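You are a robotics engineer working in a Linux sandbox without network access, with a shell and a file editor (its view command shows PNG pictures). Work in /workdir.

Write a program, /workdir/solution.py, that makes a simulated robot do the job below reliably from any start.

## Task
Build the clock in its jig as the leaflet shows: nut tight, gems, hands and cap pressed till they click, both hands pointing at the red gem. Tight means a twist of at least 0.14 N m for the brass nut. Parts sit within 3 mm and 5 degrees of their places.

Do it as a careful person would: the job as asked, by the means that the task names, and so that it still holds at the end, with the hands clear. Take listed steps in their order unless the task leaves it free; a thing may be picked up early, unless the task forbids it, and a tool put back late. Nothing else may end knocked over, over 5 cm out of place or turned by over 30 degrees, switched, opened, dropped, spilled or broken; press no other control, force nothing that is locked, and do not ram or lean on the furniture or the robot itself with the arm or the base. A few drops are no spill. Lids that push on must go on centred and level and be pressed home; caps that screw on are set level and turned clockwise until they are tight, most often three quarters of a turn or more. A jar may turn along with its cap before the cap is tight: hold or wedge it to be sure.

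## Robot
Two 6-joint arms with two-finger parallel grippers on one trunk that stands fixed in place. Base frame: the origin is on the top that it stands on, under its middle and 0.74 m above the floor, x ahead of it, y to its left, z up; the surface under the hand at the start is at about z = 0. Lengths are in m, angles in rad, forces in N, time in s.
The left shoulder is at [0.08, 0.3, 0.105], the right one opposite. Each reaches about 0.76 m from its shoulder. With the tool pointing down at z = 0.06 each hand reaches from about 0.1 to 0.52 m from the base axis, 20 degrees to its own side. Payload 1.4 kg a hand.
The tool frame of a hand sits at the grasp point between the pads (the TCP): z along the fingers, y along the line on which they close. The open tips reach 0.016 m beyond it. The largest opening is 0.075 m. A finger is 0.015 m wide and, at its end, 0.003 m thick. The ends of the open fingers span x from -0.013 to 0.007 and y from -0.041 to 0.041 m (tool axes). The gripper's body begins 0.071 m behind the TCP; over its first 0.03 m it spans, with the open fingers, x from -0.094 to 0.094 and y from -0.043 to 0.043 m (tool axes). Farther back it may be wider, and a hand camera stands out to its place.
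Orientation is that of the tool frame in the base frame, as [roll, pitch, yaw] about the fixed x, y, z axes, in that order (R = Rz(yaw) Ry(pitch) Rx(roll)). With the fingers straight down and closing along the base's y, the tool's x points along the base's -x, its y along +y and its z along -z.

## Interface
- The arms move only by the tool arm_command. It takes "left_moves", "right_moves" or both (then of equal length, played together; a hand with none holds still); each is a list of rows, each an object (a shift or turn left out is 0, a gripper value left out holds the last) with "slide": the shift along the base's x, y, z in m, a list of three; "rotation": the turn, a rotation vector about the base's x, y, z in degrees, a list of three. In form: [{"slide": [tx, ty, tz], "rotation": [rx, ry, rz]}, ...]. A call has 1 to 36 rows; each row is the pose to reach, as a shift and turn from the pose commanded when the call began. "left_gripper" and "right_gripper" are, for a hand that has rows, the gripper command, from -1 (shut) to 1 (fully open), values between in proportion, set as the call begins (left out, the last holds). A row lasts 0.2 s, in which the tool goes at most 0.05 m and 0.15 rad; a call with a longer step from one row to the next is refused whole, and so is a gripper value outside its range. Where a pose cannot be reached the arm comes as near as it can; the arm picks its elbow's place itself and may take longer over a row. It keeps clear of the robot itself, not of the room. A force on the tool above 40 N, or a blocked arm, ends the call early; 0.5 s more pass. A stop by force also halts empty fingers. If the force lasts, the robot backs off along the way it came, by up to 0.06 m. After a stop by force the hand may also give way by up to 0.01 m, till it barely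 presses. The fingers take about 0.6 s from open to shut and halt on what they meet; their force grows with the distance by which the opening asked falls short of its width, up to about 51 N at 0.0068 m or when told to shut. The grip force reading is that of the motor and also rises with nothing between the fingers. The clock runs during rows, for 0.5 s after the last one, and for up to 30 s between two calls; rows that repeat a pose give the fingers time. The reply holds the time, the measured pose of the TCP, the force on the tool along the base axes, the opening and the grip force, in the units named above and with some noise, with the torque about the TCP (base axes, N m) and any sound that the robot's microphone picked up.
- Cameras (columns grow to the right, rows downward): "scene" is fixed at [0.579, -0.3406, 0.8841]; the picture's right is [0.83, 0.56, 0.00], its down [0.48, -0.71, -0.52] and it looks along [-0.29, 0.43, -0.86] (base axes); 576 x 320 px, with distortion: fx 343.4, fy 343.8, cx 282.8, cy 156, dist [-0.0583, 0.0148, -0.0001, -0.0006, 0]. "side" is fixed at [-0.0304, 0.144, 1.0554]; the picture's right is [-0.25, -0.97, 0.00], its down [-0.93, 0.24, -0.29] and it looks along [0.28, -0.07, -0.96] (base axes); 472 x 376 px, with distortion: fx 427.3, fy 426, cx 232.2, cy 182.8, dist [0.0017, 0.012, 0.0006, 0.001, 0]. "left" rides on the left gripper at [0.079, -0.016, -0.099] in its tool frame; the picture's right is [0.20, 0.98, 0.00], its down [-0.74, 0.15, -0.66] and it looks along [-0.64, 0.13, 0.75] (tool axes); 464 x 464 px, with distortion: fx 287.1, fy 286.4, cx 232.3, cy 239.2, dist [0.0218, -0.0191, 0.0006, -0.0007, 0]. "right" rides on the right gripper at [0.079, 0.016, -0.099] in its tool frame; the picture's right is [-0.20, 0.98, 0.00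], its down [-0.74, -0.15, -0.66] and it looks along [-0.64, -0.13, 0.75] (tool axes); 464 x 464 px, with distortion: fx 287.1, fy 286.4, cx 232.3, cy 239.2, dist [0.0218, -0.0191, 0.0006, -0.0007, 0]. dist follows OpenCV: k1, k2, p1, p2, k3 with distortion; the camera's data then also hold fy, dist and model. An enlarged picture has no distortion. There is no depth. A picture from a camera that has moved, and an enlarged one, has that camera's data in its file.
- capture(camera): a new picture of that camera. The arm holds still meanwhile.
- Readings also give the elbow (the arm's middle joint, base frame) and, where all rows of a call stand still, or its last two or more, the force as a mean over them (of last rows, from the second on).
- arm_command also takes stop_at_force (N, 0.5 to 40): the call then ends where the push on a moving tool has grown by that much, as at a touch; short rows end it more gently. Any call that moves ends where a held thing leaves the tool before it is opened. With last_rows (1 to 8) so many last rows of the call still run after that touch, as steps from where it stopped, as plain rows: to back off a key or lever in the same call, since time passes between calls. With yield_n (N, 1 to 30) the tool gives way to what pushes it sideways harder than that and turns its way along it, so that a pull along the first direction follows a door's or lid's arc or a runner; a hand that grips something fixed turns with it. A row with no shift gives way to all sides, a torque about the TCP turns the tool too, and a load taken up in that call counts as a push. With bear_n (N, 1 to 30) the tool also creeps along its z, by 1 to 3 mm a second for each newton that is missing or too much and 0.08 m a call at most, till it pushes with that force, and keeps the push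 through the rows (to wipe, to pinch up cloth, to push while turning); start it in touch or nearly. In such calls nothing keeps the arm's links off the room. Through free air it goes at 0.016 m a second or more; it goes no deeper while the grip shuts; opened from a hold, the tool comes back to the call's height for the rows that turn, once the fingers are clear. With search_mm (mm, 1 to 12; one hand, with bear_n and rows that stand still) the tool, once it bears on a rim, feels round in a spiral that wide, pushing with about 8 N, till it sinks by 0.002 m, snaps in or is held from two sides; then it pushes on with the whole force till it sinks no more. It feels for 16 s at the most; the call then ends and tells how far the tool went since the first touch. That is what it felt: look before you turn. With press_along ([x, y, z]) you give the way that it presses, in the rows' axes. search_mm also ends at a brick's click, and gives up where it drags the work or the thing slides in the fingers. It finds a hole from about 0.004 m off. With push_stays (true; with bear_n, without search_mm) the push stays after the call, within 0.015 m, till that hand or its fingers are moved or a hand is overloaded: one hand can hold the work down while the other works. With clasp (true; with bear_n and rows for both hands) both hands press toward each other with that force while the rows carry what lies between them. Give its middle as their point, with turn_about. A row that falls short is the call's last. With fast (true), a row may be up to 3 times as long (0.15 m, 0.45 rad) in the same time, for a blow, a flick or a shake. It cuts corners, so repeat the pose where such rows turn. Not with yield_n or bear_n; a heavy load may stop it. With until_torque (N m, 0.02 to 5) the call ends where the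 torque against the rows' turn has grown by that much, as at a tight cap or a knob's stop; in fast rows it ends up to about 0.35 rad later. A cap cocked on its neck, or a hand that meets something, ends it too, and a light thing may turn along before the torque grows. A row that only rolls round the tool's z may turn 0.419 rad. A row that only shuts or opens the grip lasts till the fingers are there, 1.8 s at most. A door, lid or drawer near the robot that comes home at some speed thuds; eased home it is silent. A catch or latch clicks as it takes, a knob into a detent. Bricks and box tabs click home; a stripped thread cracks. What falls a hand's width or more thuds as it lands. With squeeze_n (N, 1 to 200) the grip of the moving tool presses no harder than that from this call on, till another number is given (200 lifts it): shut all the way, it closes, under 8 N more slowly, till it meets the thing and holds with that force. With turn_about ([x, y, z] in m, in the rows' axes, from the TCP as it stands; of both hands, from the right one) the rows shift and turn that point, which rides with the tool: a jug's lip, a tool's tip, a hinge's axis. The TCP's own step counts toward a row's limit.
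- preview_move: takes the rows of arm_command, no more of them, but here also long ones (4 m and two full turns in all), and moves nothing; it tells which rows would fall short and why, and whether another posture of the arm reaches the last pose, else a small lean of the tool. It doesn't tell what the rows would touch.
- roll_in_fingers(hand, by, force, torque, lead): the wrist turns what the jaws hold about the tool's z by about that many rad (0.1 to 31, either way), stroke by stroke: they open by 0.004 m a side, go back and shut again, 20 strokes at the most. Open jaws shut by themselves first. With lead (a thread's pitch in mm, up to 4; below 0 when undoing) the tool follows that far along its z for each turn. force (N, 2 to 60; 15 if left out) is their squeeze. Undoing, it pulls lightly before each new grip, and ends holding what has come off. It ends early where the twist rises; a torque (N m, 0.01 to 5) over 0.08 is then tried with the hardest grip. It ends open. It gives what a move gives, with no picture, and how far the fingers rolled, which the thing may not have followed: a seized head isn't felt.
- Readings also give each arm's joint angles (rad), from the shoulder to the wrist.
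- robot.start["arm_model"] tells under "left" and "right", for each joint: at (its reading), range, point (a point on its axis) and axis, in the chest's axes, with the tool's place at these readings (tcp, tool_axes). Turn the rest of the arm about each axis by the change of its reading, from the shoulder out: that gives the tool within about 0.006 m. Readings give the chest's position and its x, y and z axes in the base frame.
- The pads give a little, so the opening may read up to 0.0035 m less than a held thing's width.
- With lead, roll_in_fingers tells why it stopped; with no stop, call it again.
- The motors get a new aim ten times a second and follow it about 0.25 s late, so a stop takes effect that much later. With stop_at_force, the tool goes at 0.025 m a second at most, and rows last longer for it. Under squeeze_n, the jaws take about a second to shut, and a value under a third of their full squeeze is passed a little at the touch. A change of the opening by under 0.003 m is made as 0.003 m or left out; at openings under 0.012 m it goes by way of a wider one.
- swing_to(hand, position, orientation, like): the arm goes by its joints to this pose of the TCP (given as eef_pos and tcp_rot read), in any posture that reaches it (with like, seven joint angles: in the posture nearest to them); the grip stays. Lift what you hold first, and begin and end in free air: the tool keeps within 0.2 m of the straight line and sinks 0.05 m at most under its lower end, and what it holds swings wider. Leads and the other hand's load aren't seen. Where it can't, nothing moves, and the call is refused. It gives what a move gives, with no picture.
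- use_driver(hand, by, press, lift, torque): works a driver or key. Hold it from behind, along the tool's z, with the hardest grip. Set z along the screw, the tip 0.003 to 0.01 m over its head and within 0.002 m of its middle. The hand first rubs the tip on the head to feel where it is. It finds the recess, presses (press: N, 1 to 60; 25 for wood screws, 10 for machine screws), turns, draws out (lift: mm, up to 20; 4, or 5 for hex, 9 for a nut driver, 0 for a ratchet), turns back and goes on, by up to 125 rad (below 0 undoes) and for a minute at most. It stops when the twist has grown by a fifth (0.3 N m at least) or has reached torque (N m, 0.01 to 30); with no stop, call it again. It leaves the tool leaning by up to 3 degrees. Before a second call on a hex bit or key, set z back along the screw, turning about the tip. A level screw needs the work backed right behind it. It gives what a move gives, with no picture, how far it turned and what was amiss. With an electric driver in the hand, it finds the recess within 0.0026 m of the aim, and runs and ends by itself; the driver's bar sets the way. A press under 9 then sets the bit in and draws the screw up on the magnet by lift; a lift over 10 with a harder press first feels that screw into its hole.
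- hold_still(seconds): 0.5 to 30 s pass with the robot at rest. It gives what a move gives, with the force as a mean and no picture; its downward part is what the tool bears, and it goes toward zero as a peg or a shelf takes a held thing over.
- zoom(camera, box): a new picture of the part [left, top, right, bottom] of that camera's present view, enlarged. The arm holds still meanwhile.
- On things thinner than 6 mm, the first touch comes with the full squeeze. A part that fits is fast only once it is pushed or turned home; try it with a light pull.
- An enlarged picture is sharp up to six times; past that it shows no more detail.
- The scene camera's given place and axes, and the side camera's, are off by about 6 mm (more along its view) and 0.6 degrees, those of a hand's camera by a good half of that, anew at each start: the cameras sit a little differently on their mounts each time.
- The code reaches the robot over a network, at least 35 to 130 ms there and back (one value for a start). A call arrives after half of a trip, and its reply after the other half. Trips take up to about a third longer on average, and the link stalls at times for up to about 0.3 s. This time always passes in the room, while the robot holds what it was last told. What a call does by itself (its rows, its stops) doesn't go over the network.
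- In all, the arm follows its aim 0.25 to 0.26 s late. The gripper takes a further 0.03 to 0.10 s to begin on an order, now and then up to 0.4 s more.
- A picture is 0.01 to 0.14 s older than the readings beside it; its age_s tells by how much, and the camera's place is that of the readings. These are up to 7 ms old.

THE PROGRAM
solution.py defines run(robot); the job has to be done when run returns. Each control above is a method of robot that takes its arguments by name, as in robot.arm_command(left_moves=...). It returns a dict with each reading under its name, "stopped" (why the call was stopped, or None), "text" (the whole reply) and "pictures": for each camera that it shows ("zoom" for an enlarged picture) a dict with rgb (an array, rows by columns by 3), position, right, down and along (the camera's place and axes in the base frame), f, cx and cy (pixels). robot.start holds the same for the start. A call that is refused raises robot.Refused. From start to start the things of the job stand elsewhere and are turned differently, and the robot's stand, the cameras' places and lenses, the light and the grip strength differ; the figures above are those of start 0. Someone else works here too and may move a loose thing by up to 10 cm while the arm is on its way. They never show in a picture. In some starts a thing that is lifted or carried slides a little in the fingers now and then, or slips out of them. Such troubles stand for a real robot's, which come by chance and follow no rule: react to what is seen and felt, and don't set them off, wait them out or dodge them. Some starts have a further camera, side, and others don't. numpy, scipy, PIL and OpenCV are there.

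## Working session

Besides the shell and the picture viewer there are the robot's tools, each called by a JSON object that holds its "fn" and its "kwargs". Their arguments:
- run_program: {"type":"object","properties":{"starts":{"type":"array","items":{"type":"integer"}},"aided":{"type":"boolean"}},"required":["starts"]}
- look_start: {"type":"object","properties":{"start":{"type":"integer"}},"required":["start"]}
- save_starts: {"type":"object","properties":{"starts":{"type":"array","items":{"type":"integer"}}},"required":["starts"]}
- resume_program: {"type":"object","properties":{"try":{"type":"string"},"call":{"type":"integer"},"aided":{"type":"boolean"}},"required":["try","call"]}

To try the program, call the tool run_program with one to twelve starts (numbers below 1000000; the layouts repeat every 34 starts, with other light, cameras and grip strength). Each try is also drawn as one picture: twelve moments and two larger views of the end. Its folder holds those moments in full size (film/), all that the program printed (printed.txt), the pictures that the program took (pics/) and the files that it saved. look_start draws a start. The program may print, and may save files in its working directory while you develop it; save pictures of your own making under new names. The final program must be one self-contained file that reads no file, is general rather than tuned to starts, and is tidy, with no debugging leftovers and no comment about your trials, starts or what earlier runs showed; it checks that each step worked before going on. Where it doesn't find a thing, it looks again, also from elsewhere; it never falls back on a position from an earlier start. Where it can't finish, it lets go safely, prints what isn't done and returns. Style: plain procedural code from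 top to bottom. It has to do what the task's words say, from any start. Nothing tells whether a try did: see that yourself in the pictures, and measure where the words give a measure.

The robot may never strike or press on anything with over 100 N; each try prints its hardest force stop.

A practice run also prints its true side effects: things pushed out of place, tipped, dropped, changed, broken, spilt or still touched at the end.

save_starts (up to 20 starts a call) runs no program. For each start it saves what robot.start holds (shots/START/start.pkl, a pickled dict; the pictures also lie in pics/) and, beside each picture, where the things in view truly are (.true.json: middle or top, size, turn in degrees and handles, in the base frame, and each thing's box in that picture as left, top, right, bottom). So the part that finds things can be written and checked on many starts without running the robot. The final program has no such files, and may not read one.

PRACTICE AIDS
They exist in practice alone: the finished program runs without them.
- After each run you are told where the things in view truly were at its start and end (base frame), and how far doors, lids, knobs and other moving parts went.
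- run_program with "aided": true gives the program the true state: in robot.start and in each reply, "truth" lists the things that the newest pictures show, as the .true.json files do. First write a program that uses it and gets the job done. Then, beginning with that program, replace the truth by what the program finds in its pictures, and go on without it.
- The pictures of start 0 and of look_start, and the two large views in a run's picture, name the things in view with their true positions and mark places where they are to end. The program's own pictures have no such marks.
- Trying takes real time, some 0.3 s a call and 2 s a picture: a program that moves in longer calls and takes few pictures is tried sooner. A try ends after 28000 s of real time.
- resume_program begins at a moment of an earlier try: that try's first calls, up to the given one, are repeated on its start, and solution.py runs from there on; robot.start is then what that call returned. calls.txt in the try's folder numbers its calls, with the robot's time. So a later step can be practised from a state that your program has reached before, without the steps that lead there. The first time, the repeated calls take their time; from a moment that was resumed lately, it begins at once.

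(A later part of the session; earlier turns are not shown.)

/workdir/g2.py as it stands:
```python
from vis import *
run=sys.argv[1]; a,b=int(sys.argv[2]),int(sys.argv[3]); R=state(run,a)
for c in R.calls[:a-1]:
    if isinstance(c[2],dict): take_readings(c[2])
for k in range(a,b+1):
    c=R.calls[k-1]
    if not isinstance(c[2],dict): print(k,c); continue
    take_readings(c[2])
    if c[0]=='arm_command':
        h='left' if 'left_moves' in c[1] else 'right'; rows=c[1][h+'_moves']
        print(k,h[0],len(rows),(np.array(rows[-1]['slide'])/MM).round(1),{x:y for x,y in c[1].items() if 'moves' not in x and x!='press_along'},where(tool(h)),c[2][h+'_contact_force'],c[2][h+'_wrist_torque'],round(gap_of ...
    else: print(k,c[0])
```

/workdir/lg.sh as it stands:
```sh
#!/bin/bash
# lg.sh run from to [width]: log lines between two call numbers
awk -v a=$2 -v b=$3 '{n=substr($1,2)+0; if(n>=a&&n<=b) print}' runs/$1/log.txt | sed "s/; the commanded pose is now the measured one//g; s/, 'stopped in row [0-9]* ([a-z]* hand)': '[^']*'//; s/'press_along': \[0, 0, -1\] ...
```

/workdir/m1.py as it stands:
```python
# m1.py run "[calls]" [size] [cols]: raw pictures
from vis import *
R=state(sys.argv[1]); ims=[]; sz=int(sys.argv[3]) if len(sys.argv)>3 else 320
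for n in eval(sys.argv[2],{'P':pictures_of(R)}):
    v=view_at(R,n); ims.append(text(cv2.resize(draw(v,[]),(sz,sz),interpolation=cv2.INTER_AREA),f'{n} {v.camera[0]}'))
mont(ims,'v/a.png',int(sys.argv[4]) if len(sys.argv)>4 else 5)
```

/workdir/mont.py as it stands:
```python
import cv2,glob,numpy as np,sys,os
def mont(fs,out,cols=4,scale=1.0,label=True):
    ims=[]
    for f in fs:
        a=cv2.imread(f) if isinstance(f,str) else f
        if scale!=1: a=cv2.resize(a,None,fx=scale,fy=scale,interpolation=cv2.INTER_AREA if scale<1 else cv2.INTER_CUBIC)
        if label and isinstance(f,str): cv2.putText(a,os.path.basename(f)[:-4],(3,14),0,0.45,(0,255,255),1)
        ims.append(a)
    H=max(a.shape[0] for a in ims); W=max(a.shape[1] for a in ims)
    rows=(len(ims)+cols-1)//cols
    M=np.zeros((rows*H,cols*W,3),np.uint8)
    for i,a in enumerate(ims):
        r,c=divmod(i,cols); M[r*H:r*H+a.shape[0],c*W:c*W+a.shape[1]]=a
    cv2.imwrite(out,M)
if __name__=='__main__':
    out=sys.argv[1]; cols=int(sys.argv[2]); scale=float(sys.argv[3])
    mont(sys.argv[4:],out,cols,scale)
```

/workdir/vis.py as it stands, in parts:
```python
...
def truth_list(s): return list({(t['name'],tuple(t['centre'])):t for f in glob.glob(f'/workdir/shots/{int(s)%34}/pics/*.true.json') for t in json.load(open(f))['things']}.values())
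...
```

View /workdir/v/a.png

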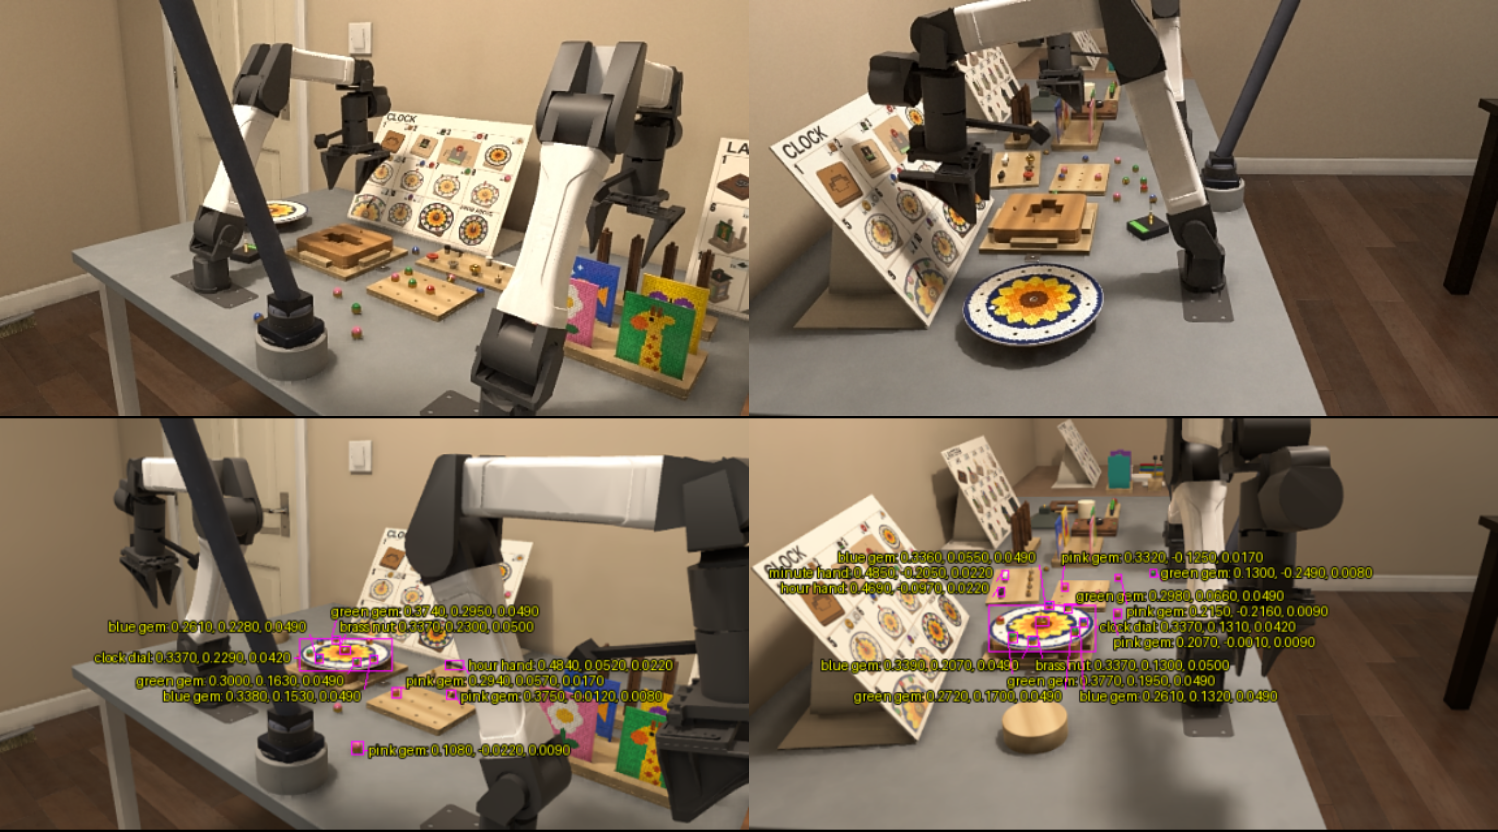

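```bash
cd /workdir && ./lg.sh 029_start9 534 566 200 | grep -v TROUBLE | tail -n +4; python3 g2.py 029_start9 535 550 | cut -c1-170; python3 m1.py 029_start9 "[p for p in P if 534<p<567]" 300 5
```

```text
[534 2079s] plan green gem (167.8 -173.4 4.0 y-2.3 t0.1) left (169.5 -172.3 22.7 y-148.2 t165.0) lean -15.0 direct True 1.09
[537 2086s] inspect left green gem (165.5 -175.1 4.8 y3.0 t1.3) q 0.71 s 0.66 moved [-2.2,-1.6,0.8] sunk -0.82
[545 2094s] gap 0.0 r[-0.4,0.0,-0.1] s[-1.3,-1.7,0.4]
[547 2097s] plan green gem (165.5 -175.1 4.0 y3.0 t1.3) right (162.5 -175.4 23.0 y-169.5 t156.1) lean 25.0 direct True 1.19
[552 2112s] inspect failed green gem None
[553 2114s] inspect failed green gem None
[555 2117s] search ['green gem','gem'] [160.0,-165.7,0.0] 1 [('gem','(511.4 115.0 12.1 y-156.7 t134.0)')]
[557 2121s] search ['green gem','gem'] [160.0,-245.7,0.0] 1 [('gem','(511.4 115.0 12.1 y-156.7 t134.0)'),('green gem','(121.0 -260.9 8.0 y-84.9 t90.0)')]
[557 2121s] plan gem (511.4 115.0 12.1 y-156.7 t134.0) left (508.7 115.0 20.6 y-141.1 t152.9) lean 160.0 direct False 5.15
[561 2134s] inspect failed gem None
[562 2136s] inspect failed gem None
[564 2140s] search ['gem','gem'] [520.0,114.3,0.0] 1 []
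[566 2144s] search ['gem','gem'] [440.0,114.3,43.6] 1 [('gem','(530.2 138.3 33.4 y-161.4 t134.0)')]
[566 2145s] STOPPED the green gem could not be set in
535 l 36 [-179.8 -327.8  -18.2] {} (191.9 -147.1 80.2 y-163.3 t166.5) [-1.1, 4.2, -0.7] [0.0, -0.04, -0.02] 24.7  
536 l 8 [-19.5 -24.7 -31.6] {} (169.1 -171.4 47.4 y-149.3 t165.9) [-1.0, 2.7, 0.0] [0.01, -0.03, -0.05] 24.7  
537 zoom
538 l 4 [ -1.6  -1.8 -13.3] {} (164.6 -173.5 32.7 y-139.5 t167.7) [1.4, -2.9, -0.3] [0.01, 0.06, -0.01] 24.7  
539 l 3 [ 2.4 -0.1  2.4] {} (167.4 -173.7 34.3 y-139.5 t168.7) [0.9, -0.3, -0.5] [0.0, 0.03, -0.03] 24.7  
540 l 4 [ -0.6  -0.2 -11. ] {} (165.9 -174.1 25.9 y-139.9 t168.8) [1.3, -1.2, 0.6] [0.04, 0.01, -0.03] 24.7  
541 l 3 [ 0.9  0.2 -2.5] {} (169.3 -176.5 24.6 y-139.7 t168.7) [-2.1, 4.0, -1.0] [-0.01, -0.02, 0.01] 24.7  
542 l 3 [-2.5  2.6 -1.1] {} (166.9 -172.1 21.0 y-139.7 t169.0) [-0.6, 0.7, -0.6] [-0.03, 0.03, 0.01] 24.7  
543 l 3 [ 0.2 -1.8  2.2] {} (166.9 -174.8 25.8 y-139.7 t168.8) [-0.7, 2.6, -0.1] [-0.04, -0.01, -0.03] 24.7  
544 l 3 [-0.1  0.9 -2.5] {} (168.2 -172.5 23.2 y-139.5 t169.0) [-2.0, 3.0, -0.4] [0.02, 0.0, 0.03] 24.7  
545 l 3 [0. 0. 0.] {'squeeze_n': 200, 'left_gripper': -1.0} (168.2 -172.2 22.9 y-139.7 t169.0) [-0.7, -0.3, 1.1] [0.04, -0.03, 0.03] 0.0  
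546 l 3 [0. 0. 0.] {'squeeze_n': 200, 'left_gripper': -0.33333333333333326} (168.3 -172.0 22.9 y-139.8 t169.0) [-0.4, -0.1, 0.9] [0.04, -0.01, 0.05] 25.1  
547 l 4 [ 0.3  0.1 21.9] {} (168.0 -171.6 40.9 y-139.8 t169.0) [-0.3, -0.8, -1.3] [-0.01, -0.01, -0.01] 25.1  
548 l 36 [-124.1  607.2  122.1] {} (71.8 489.1 174.2 y-90.8 t160.3) [0.2, 1.8, 0.4] [0.03, -0.05, 0.0] 25.1  
549 l 3 [0. 0. 0.] {} (71.5 489.1 174.2 y-90.9 t160.3) [0.7, 0.7, 0.6] [0.02, -0.03, -0.01] 25.1  
550 r 36 [105.  313.3 -42.1] {} (166.9 -167.6 112.2 y179.5 t136.0) [-0.4, -0.1, 1.0] [-0.08, 0.05, 0.04] 24.5  
```

View /workdir/v/a.png

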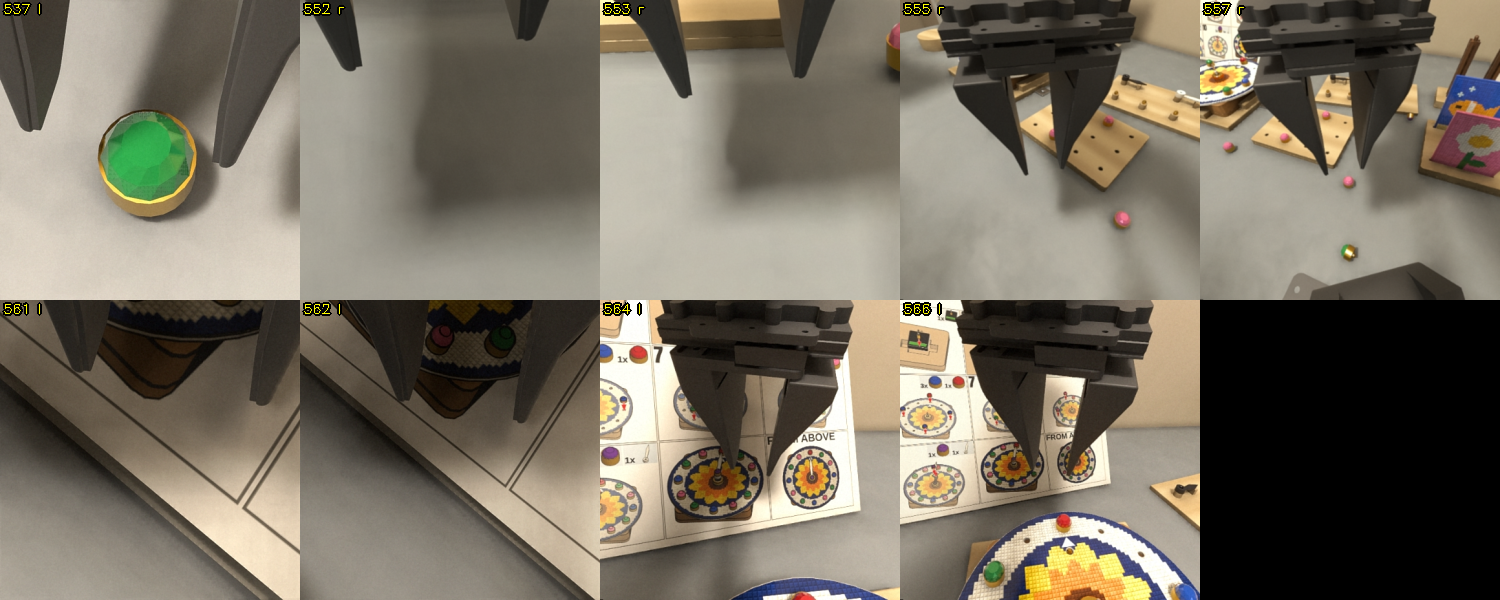

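```bash
cd /workdir && for s in 19 25; do echo == $s; grep " survey \[" runs/029_start$s/log.txt | head -1 | tr -d "'" | cut -c1-1200;  n=$(grep CHECKPOINT runs/029_start$s/log.txt | tail -1 | sed 's/\[//; s/ .*//'); ./lg.sh 029_start$s $n 999 170 | head -24; done; python3 -c "
from vis import *
for t in truth_list(25): print(t['name'],t['centre'],t.get('size'))
" | grep gem
```

```text
== 19
[41 159s] survey [(base, (323.2 25.2 0.0 y0.1 t0.0)), (tray, (279.4 -210.8 0.0 y0.2 t0.0)), (dial, (385.8 232.6 30.0 y-3.6 t0.0)), (board, (443.1 -223.7 0.0 y0.1 t0.0)), (pink gem, (293.2 -103.2 4.0 y2.1 t0.5)), (green gem, (278.2 -270.8 12.0 y-1.4 t0.1)), (green gem, (365.9 -167.1 4.1 y-26.9 t31.3)), (pink gem, (240.6 -189.5 12.0 y-2.0 t0.2)), (green gem, (237.9 -231.1 12.0 y1.0 t0.3)), (nut, (409.7 -239.0 18.0 y-2.5 t0.1)), (blue gem, (320.5 -358.4 4.0 y2.0 t0.1)), (pink gem, (343.6 -273.6 12.0 y0.3 t0.1)), (steel washer, (409.7 -189.3 18.0 y-1.1 t0.1)), (rubber washer, (409.8 -140.1 18.1 y2.9 t0.7)), (red gem, (350.3 -233.9 4.0 y-3.3 t0.2)), (pink gem, (159.2 -130.4 4.0 y-5.9 t0.2)), (blue gem, (320.0 -189.7 12.0 y-0.3 t0.1)), (blue gem, (163.3 -56.4 4.1 y-161.6 t30.9)), (minute hand, (469.0 -233.9 18.0 y-89.5 t0.1)), (cap, (401.3 -356.2 0.0 y-1.8 t0.1)), (hour hand, (468.9 -134.8 18.0 y-90.6 t0.2)), (green gem, (455.3 -74.9 4.0 y3.9 t0.1))]
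[260 936s] CHECKPOINT nut
[260 936s] plan red gem (350.3 -233.9 4.0 y-3.3 t0.2) right (348.7 -234.0 22.8 y-173.2 t164.9) lean 15.0 direct True 0.6
[264 949s] inspect right red gem (351.5 -232.6 3.3 y-3.1 t2.0) q 0.59 s 0.75 moved [1.1,1.4,-0.7] sunk 0.76
[267 954s] gap 14.3 r[-0.1,0.0,0.4] s[-0.3,0.3,-0.3]
[269 956s] in hand red gem q 0.81 s 0.7 r[0.3,1.8,-0.1] s[-0.3,0.1,1.0] [2.2,0.1,16.2]
[270 961s]   > arm_command {} {'stopped': 'stopped in row 9 (right hand): the held thing left the tool'}
[270 961s] TROUBLE red gem stopped in row 9 (right hand): the held thing left the tool
[274 969s] search ['red gem','gem'] [400.0,-93.5,0.0] 1 []
[276 973s] search ['red gem','gem'] [440.0,-53.5,0.0] 1 []
[278 978s] search ['red gem','gem'] [360.0,-173.5,0.0] 1 []
[280 982s] search ['red gem','gem'] [320.0,-53.5,43.0] 1 []
[282 987s] search ['red gem','gem'] [480.0,-13.5,0.0] 1 []
[284 991s] search ['red gem','gem'] [280.0,-93.5,0.0] 1 []
[286 997s] search ['red gem','gem'] [520.0,-13.5,38.3] 1 []
[289 1016s] search ['red gem','gem'] [360.0,26.5,43.0] 1 []
[292 1036s] search ['red gem','gem'] [200.0,-13.5,0.0] 1 []
[294 1040s] search ['red gem','gem'] [240.0,-13.5,43.0] 1 []
[296 1044s] search ['red gem','gem'] [200.0,-93.5,0.0] 1 []
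[299 1063s] search ['red gem','gem'] [280.0,26.5,43.0] 1 []
[302 1083s] search ['red gem','gem'] [120.0,-93.5,0.0] 1 []
[305 1101s] search ['red gem','gem'] [200.0,106.5,0.0] 1 []
[308 1119s] search ['red gem','gem'] [200.0,-173.5,0.0] 1 []
[311 1136s] search ['red gem','gem'] [280.0,106.5,43.0] 1 []
[313 1141s] search ['red gem','gem'] [80.0,66.5,0.0] 1 []
== 25
[41 161s] survey [(base, (332.0 224.3 0.0 y-1.2 t0.0)), (tray, (281.6 -10.9 0.0 y-1.1 t0.0)), (dial, (386.6 477.0 30.0 y4.1 t0.0)), (board, (438.8 -41.4 0.0 y1.8 t0.0)), (rubber washer, (402.9 41.4 18.0 y-1.7 t0.1)), (blue gem, (243.0 49.3 12.0 y-0.9 t0.1)), (nut, (406.9 -57.8 18.0 y1.6 t0.1)), (blue gem, (330.4 -149.4 4.0 y-0.8 t0.0)), (steel washer, (404.6 -8.4 18.0 y-2.1 t0.2)), (green gem, (281.7 8.9 12.0 y-0.7 t0.3)), (pink gem, (43.0 132.1 4.0 y-2.3 t0.2)), (green gem, (377.2 -81.6 10.8 y-25.3 t118.0)), (cap, (380.4 -181.1 0.0 y-4.0 t0.0)), (pink gem, (231.8 -134.4 8.0 y115.9 t89.7)), (blue gem, (321.0 9.3 12.0 y3.7 t0.0)), (green gem, (322.6 47.8 12.0 y-2.6 t0.1)), (red gem, (175.0 -13.5 8.0 y3.8 t89.9)), (minute hand, (466.2 -51.2 18.0 y-88.5 t0.2)), (green gem, (259.2 -139.5 8.0 y88.8 t89.9)), (movement, (216.1 439.9 0.5 y76.1 t0.6)), (pink gem, (216.5 -148.5 4.1 y83.2 t30.8)), (pink gem, (178.6 52.9 4.0 y6.7 t0.2)), (hour hand, (463.6 48.4 18.0 y-89.3 t0.2))]
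[247 870s] CHECKPOINT nut
[247 870s] plan red gem (175.0 -13.5 8.0 y3.8 t89.9) right (184.5 -13.5 19.2 y-179.6 t155.1) lean 65.0 direct False 2.22
[252 884s] inspect right red gem (172.5 -14.9 5.9 y-35.0 t88.9) q 0.61 s 0.7 moved [-2.5,-1.4,-2.0] sunk 2.06
[256 890s] gap 14.6 r[0.3,-0.7,0.5] s[1.3,1.1,-0.8]
[258 892s] in hand red gem q 0.71 s 0.64 r[-0.2,2.9,0.7] s[-0.5,0.0,-1.2] [-1.5,-0.0,11.8]
[258 892s] lay (137.8 11.5 15.8 y-104.0 t140.0) (139.5 18.2 4.2 y75.2 t27.3)
[260 904s] in hand red gem q 0.57 s 0.42 r[0.0,-0.0,0.1] s[0.0,0.0,-0.0] [-1.5,-0.0,11.8]
[267 917s]   > arm_command {'squeeze_n': 200,'right_gripper': -0.33333333333333326} {'right hand out of re': " can't take that pose from this posture; short by 0.0 m and 
[269 920s] inspect right red gem (139.5 18.1 4.2 y-11.8 t3.1) q 0.64 s 0.66 moved [-0.3,-4.5,-1.7] sunk -0.18
[269 921s] plan red gem (139.5 18.1 4.1 y-11.8 t3.1) left (139.2 17.5 22.2 y61.2 t178.1) lean 5.0 direct True 0.15
[275 951s] inspect failed red gem None
[276 954s] inspect failed red gem None
[278 960s] search ['red gem','gem'] [120.0,24.5,0.0] 1 []
[280 966s] search ['red gem','gem'] [80.0,64.5,0.0] 1 []
[285 994s] search ['red gem','gem'] [120.0,-55.5,0.0] 1 []
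[289 1015s] search ['red gem','gem'] [200.0,184.5,0.0] 1 []
[291 1020s] search ['red gem','gem'] [240.0,144.5,13.8] 1 []
[293 1024s] search ['red gem','gem'] [120.0,184.5,0.0] 1 []
[295 1035s] search ['red gem','gem'] [160.0,264.5,0.0] 1 []
[297 1047s] search ['red gem','gem'] [120.0,104.5,0.0] 1 []
[299 1054s] search ['red gem','gem'] [240.0,304.5,13.8] 1 []
[301 1059s] search ['red gem','gem'] [360.0,144.5,43.5] 1 []
[303 1066s] search ['red gem','gem'] [40.0,184.5,0.0] 1 []
[305 1075s] search ['red gem','gem'] [120.0,24.5,0.0] 1 []
green gem [0.292, 0.015, 0.017] [0.016, 0.016, 0.017]
pink gem [0.23, -0.141, 0.008] [0.016, 0.016, 0.017]
blue gem [0.252, 0.055, 0.017] [0.016, 0.016, 0.017]
green gem [0.384, -0.072, 0.008] [0.016, 0.016, 0.017]
pink gem [0.243, -0.124, 0.008] [0.016, 0.016, 0.017]
blue gem [0.332, 0.015, 0.017] [0.016, 0.016, 0.017]
green gem [0.273, -0.128, 0.008] [0.016, 0.016, 0.017]
pink gem [0.051, 0.133, 0.009] [0.016, 0.016, 0.017]
```

```bash
cd /workdir && python3 g2.py 029_start25 259 276 | cut -c1-170;  python3 m1.py 029_start25 "[p for p in P if 250<p<281]" 300 5; cp v/a.png v/b.png; python3 g2.py 029_start19 269 274 | cut -c1-170; python3 m1.py 029_start19 "[p for p in P if 268<p<296]" 300 5; cat runs/029_start19/printed.txt | tail -20 | cut -c1-300
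```

```text
259 r 28 [-50.3  27.4  21.2] {} (135.8 11.8 38.6 y-105.1 t140.1) [-0.2, -0.3, 1.1] [-0.02, 0.07, -0.01] 14.6  
260 zoom
261 r 5 [  2.   -1.4 -22.8] {} (141.4 10.1 18.7 y-104.2 t139.3) [-0.7, -2.3, 4.7] [-0.07, 0.03, -0.02] 14.9  
262 r 3 [-3.7  1.5 -2.4] {} (137.9 15.6 18.2 y-103.5 t138.9) [1.2, -4.4, 4.2] [0.01, 0.08, 0.02] 14.9  
263 r 3 [ 0.2 -3.9 -2.1] {} (139.1 14.9 18.4 y-103.9 t138.8) [-0.3, 1.9, 2.4] [0.0, 0.04, -0.01] 14.9  
264 r 3 [-1.1 -3.2 -2.3] {} (137.5 14.5 18.2 y-103.8 t139.3) [0.4, -0.4, 0.9] [0.07, 0.0, 0.03] 14.9  
265 r 3 [ 0.5 -2.8 -1.9] {} (138.7 13.7 18.4 y-104.1 t139.3) [1.0, 2.7, 1.2] [0.05, -0.03, -0.03] 14.9  
266 r 3 [-0.8 -2.  -2.1] {} (137.6 13.9 17.9 y-103.9 t139.4) [0.7, 0.1, 6.5] [-0.01, 0.08, 0.0] 14.9  
267 r 3 [0. 0. 0.] {'squeeze_n': 200, 'right_gripper': -0.33333333333333326} (138.8 14.7 19.0 y-103.7 t139.1) [-0.4, -0.5, 0.0] [0.01, -0.02, 0.0] 24.8  
268 r 4 [ 0.  -0.3 22. ] {} (134.6 -0.8 27.1 y-103.8 t138.8) [0.6, 0.3, -1.0] [0.02, -0.04, 0.01] 24.8  
269 zoom
270 l 3 [0. 0. 0.] {'squeeze_n': 200, 'left_gripper': -0.33333333333333326} (62.7 466.5 167.4 y-88.5 t167.0) [1.5, 1.7, -0.2] [0.02, 0.03, 0.01] 25.4  
271 r 36 [ -24.7 -491.7  126.5] {} (103.1 -468.0 159.8 y102.4 t162.2) [0.3, 0.3, -1.4] [-0.05, 0.02, 0.01] 24.8  
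272 r 8 [-47.1  10.2  -1.7] {} (57.8 -454.5 162.8 y86.4 t170.9) [-0.8, 0.5, -0.6] [0.01, 0.02, -0.03] 24.8  
273 l 36 [  89.9 -450.  -119.5] {} (139.7 17.5 45.5 y61.2 t178.3) [-1.4, 2.3, -0.4] [0.0, 0.05, 0.05] 25.4  
274 l 2 [0. 0. 0.] {} (139.7 17.4 45.6 y61.2 t178.3) [0.0, 3.0, -0.5] [0.03, 0.0, 0.03] 25.4  
275 zoom
276 zoom
269 zoom
270 r 20 [ 44.8 263.3  35.5] {} (410.4 -101.5 98.8 y-155.7 t159.1) [-0.1, -0.3, 0.7] [0.0, 0.0, 0.01] 0.0  stopped in row 9 (right hand): the held thing left the tool;
271 r 3 [0. 0. 0.] {'squeeze_n': 200, 'right_gripper': -0.33333333333333326} (410.4 -101.6 98.9 y-155.6 t159.1) [-0.4, -0.1, 0.0] [-0.02, 0.04, 0.02] 24.9  
272 r 5 [-0.1 -0.2 30. ] {} (411.7 -100.7 129.2 y-155.5 t158.7) [-2.3, -1.4, -1.4] [0.01, -0.03, -0.02] 24.9  
273 r 7 [-24.8  -3.4 -19.6] {} (387.7 -105.7 112.6 y-149.3 t170.0) [-2.7, -1.0, -0.8] [-0.02, -0.04, 0.0] 24.9  
274 capture
red gem: stopped in row 9 (right hand): the held thing left the tool; the commanded pose is now the measured one
red gem: no red gem was found
red gem: no red gem was found
red gem: no red gem was found
red gem: no red gem was found
Stopped, because the red gem could not be set in.
Not done: red gem, blue gem, blue gem, blue gem, green gem, green gem, green gem, green gem, pink gem, pink gem, pink gem, pink gem, hour hand, minute hand, cap
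```

View /workdir/v/b.png

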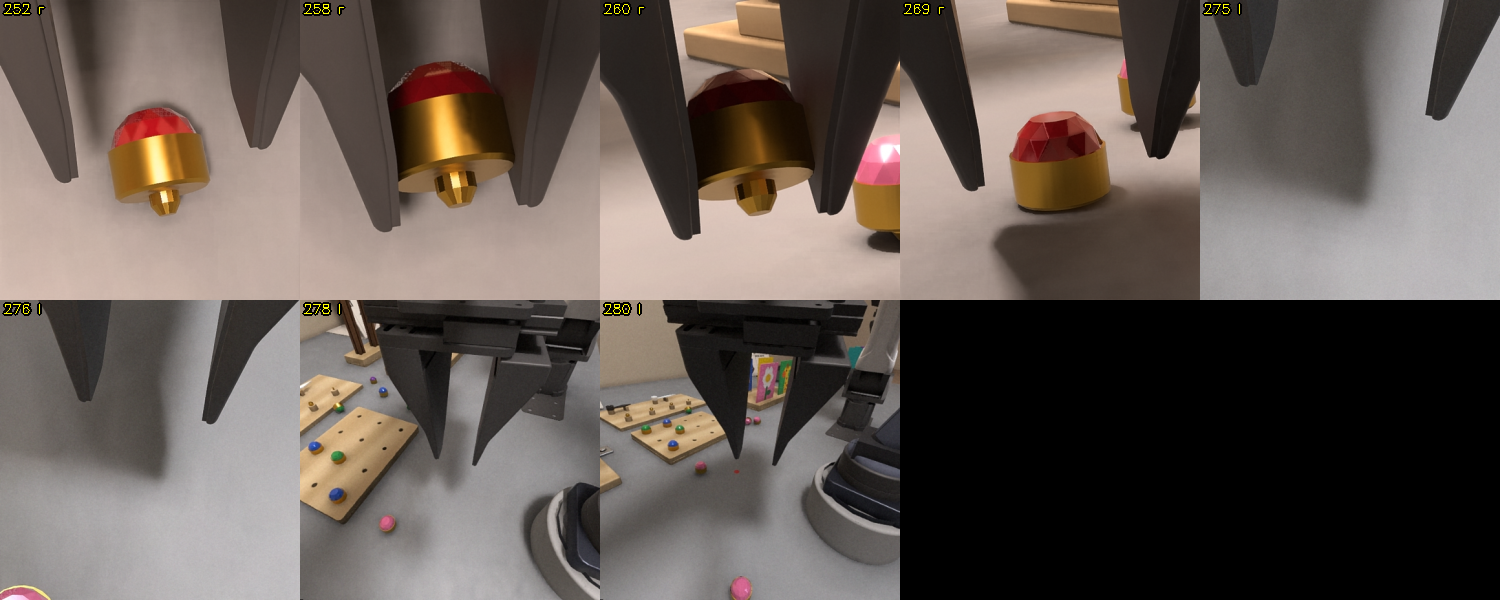

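View /workdir/v/a.png

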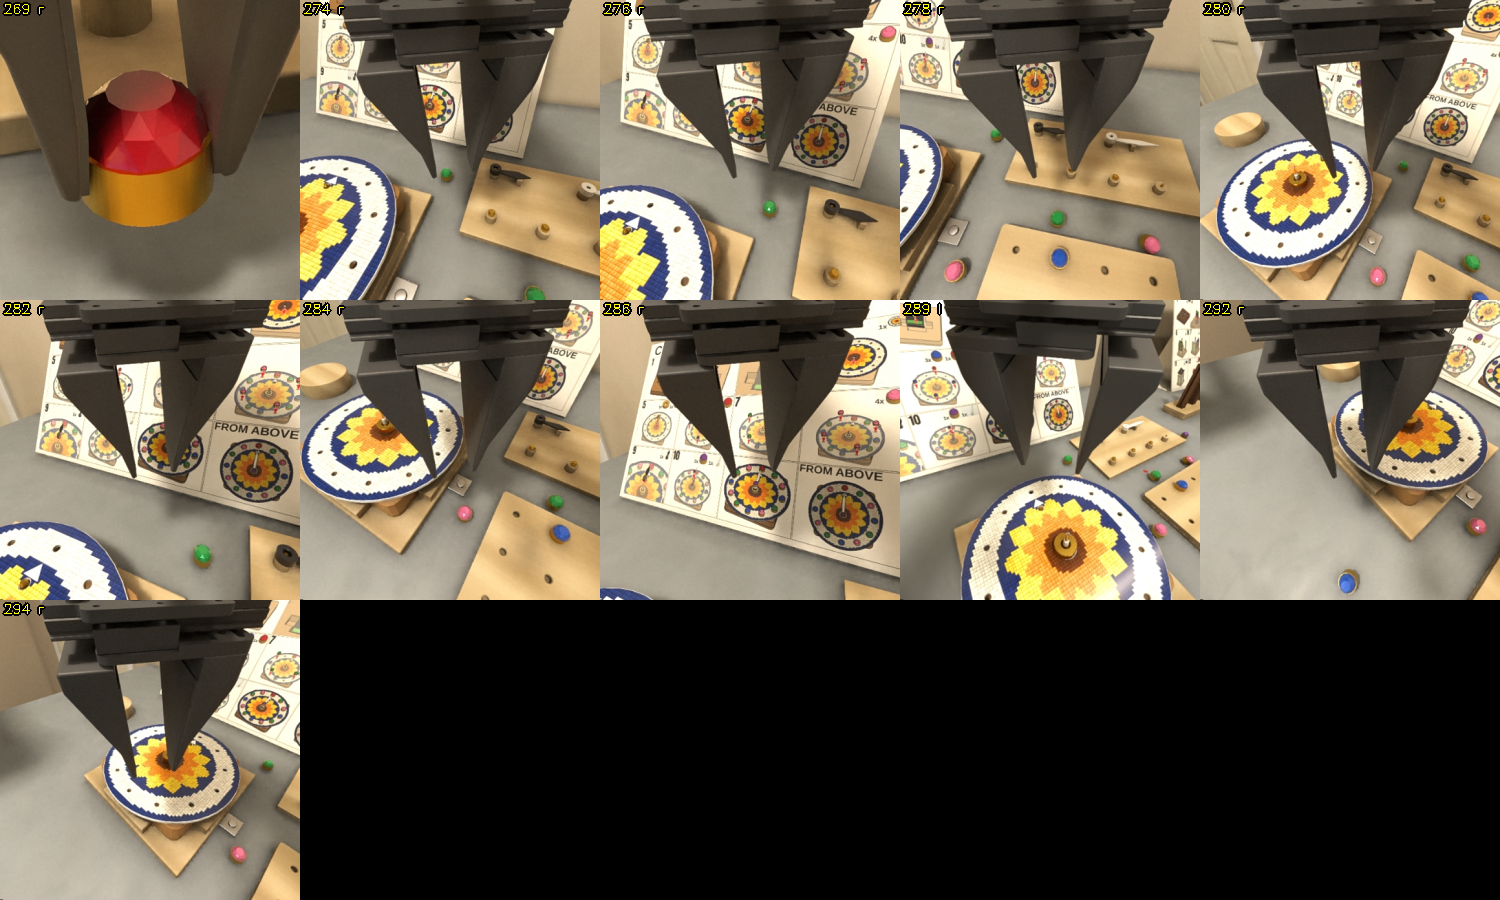

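```bash
cd /workdir && for f in runs/02[789]_*/log.txt; do grep -A8 " lay (" $f | grep " lay (\|inspect\|TROUBLE" | sed "s|^|$(echo $f | cut -d/ -f2 | sed 's/_start/:/') |" | cut -c1-150; done | grep -v "029:0 \|029:14 "
```

```text
027:1 [335 1391s] lay (99.6 17.1 25.7 y-97.1 t170.0) (100.0 20.0 4.0 y48.3 t0.2)
027:1 [343 1398s] inspect right blue gem (98.7 17.5 4.6 y39.2 t0.8) q 0.68 s 0.81 moved [-1.9, -2.3, 1.4] sunk -0.63
027:1 [344 1401s] inspect right blue gem (98.8 17.4 3.8 y40.3 t0.5) q 0.66 s 0.81 moved [0.1, -0.1, -0.2] sunk 0.19
027:1 [376 1514s] lay (99.6 16.7 22.1 y-97.1 t170.0) (100.0 20.1 4.0 y46.8 t1.1)
027:1 [383 1522s] inspect right blue gem (99.2 18.3 4.8 y4.7 t1.1) q 0.67 s 0.8 moved [-1.4, -1.4, 1.2] sunk -0.73
027:1 [385 1525s] inspect right blue gem (98.4 18.1 4.0 y38.9 t0.9) q 0.65 s 0.8 moved [-0.8, -0.2, -0.1] sunk 0.05
027:1 [414 1688s] lay (99.6 17.2 22.8 y-97.1 t170.0) (100.1 20.0 4.0 y31.9 t1.3)
027:1 [423 1706s] inspect right blue gem (99.3 16.1 5.0 y6.7 t1.2) q 0.67 s 0.79 moved [-0.9, -2.3, 1.3] sunk -0.96
027:16 [90 252s] lay (109.1 43.6 14.5 y100.9 t150.0) (110.2 38.9 6.7 y-29.6 t34.1)
027:16 [94 264s] TROUBLE rubber washer something is in the way of the left hand
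027:16 [95 267s] TROUBLE rubber washer the rubber washer cannot reach its seat as it is held
027:16 [96 270s] lay (109.9 40.3 13.8 y100.9 t175.0) (110.2 39.3 4.2 y-33.0 t20.7)
027:16 [104 287s] inspect left rubber washer (109.6 40.1 0.6 y-2.0 t0.8) q 0.79 s 0.93 moved [-0.5, -1.4, -7.5] sunk -0.47
027:16 [106 290s] inspect left rubber washer (109.8 40.5 0.3 y0.7 t0.5) q 0.77 s 0.92 moved [0.2, 0.4, 0.2] sunk -0.24
027:2 [177 573s] lay (99.7 31.7 15.2 y98.4 t155.0) (100.1 29.7 3.6 y-33.2 t19.1)
027:2 [183 594s] TROUBLE steel washer something is in the way of the left hand
027:2 [338 1454s] lay (99.8 30.8 20.4 y98.4 t180.0) (99.9 30.0 4.0 y-19.0 t1.0)
027:2 [345 1468s] inspect left blue gem (100.5 32.9 4.4 y77.4 t0.3) q 0.74 s 0.84 moved [0.3, 0.7, 0.7] sunk -0.44
027:2 [347 1470s] inspect left blue gem (100.1 33.2 4.1 y-1.3 t0.7) q 0.72 s 0.82 moved [-0.3, 0.3, 0.1] sunk -0.12
027:2 [360 1484s] lay (99.9 30.2 22.2 y98.4 t180.0) (100.0 30.0 4.0 y6.4 t0.5)
027:2 [367 1491s] inspect left blue gem (100.5 30.6 4.5 y0.2 t0.2) q 0.73 s 0.82 moved [0.7, 0.3, -0.6] sunk -0.52
027:2 [369 1494s] inspect left blue gem (99.4 30.7 4.1 y5.9 t0.4) q 0.69 s 0.81 moved [-1.1, 0.2, 0.1] sunk -0.08
027:2 [379 1503s] TROUBLE blue gem the left camera does not show the dial
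027:2 [382 1506s] lay (100.1 28.9 22.1 y98.4 t180.0) (100.0 30.0 4.0 y14.8 t0.6)
027:2 [388 1513s] inspect left blue gem (100.3 29.9 4.8 y68.8 t0.5) q 0.71 s 0.83 moved [0.4, 0.1, 0.7] sunk -0.82
028:1 [57 1516s] lay (99.0 27.0 16.8 y98.1 t140.0) (100.1 20.6 4.2 y-64.3 t8.9)
028:1 [68 1545s] inspect failed blue gem None
028:1 [69 1548s] inspect failed blue gem None
028:1 [73 1561s] inspect failed blue gem None
028:1 [74 1563s] inspect failed blue gem None
029:1 [363 1344s] lay (138.4 25.3 17.3 y105.9 t140.0) (139.9 20.5 4.1 y-79.1 t8.1)
029:1 [364 1347s] TROUBLE blue gem stopped in row 6 (left hand): the held thing left the tool; the commanded pose is now the measured one
029:1 [374 1373s] inspect right blue gem (173.5 -19.5 9.3 y-67.6 t90.8) q 0.79 s 0.92 moved [4.2, -1.1, 1.2] sunk -1.19
029:1 [381 1382s] lay (137.9 11.5 17.5 y-104.0 t140.0) (139.3 17.2 5.4 y80.1 t46.7)
029:1 [387 1397s] inspect failed blue gem None
029:1 [388 1399s] inspect failed blue gem None
029:20 [289 1322s] lay (138.9 33.2 19.5 y106.5 t160.0) (140.0 30.0 4.0 y-18.4 t0.1)
029:20 [297 1335s] inspect left red gem (139.6 32.2 5.1 y3.2 t2.4) q 0.65 s 0.75 moved [0.8, 0.3, 0.2] sunk -1.01
029:20 [299 1338s] inspect left red gem (138.8 32.9 5.0 y-5.2 t0.2) q 0.69 s 0.8 moved [-0.8, 0.5, 1.0] sunk -0.99
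029:20 [431 2088s] lay (139.3 27.0 22.4 y-103.6 t160.0) (140.1 29.9 4.0 y77.3 t1.4)
029:20 [439 2101s] inspect right blue gem (138.8 28.9 5.6 y1.0 t0.6) q 0.7 s 0.82 moved [-1.4, -1.0, 1.4] sunk -1.58
029:20 [441 2103s] inspect right blue gem (139.4 27.1 4.8 y30.5 t0.8) q 0.72 s 0.81 moved [0.6, -1.8, 0.8] sunk -0.83
029:20 [689 2892s] lay (140.1 56.9 18.9 y-87.5 t155.0) (140.0 60.0 0.0 y-72.7 t0.1)
029:20 [696 2906s] inspect failed hour hand None
029:20 [697 2906s] inspect failed hour hand None
029:20 [704 2922s] inspect failed hour hand None
029:20 [705 2923s] inspect failed hour hand None
029:25 [258 892s] lay (137.8 11.5 15.8 y-104.0 t140.0) (139.5 18.2 4.2 y75.2 t27.3)
029:25 [269 920s] inspect right red gem (139.5 18.1 4.2 y-11.8 t3.1) q 0.64 s 0.66 moved [-0.3, -4.5, -1.7] sunk -0.18
029:25 [275 951s] inspect failed red gem None
029:25 [276 954s] inspect failed red gem None
029:3 [508 1523s] lay (137.8 11.4 18.6 y-104.0 t140.0) (139.3 17.2 5.4 y73.2 t46.6)
029:3 [514 1535s] inspect right pink gem (137.4 10.7 6.5 y-1.2 t1.4) q 0.7 s 0.72 moved [-2.3, -5.6, 2.5] sunk -2.47
029:3 [519 1549s] inspect left pink gem (137.7 5.2 4.9 y-174.4 t0.4) q 0.76 s 0.83 moved [0.4, -5.3, 0.9] sunk -0.88
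029:3 [650 1913s] lay (150.6 59.7 17.7 y151.0 t175.0) (150.0 60.0 0.0 y-44.0 t0.1)
029:3 [656 1924s] inspect failed minute hand None
029:3 [657 1925s] inspect failed minute hand None
029:3 [665 1942s] inspect left minute hand (149.2 55.7 -0.3 y-51.1 t1.8) q 0.81 s 0.19 moved [-0.4, -2.1, -0.4] sunk 0.57
029:6 [418 1264s] lay (137.8 27.5 16.9 y105.9 t140.0) (139.8 20.6 4.2 y-65.1 t9.1)
029:6 [429 1284s] inspect left green gem (142.1 17.3 6.1 y-19.2 t31.1) q 0.69 s 0.66 moved [4.4, 0.8, -0.2] sunk -2.05
029:6 [431 1290s] inspect left green gem (141.4 19.4 4.1 y25.5 t32.0) q 0.66 s 0.8 moved [-0.6, 2.0, 0.0] sunk -0.07
029:9 [332 1318s] lay (179.2 27.4 24.7 y-110.0 t170.0) (179.9 29.9 4.0 y61.4 t1.4)
029:9 [338 1330s] inspect right blue gem (178.0 29.0 5.3 y-6.3 t0.9) q 0.64 s 0.8 moved [-1.4, -0.1, 0.9] sunk -1.23
029:9 [340 1333s] inspect right blue gem (178.1 28.2 4.1 y87.6 t1.0) q 0.66 s 0.8 moved [0.1, -0.8, 0.1] sunk -0.07
029:9 [381 1557s] lay (179.3 28.0 24.1 y-110.0 t170.0) (180.0 29.9 4.0 y87.9 t0.9)
029:9 [388 1567s] inspect right blue gem (178.6 30.2 5.3 y-5.0 t1.0) q 0.64 s 0.81 moved [-2.3, 0.1, 1.8] sunk -1.26
029:9 [392 1581s] inspect left blue gem (181.3 27.3 4.1 y-4.7 t0.5) q 0.69 s 0.81 moved [2.7, -2.9, 0.1] sunk -0.1
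```

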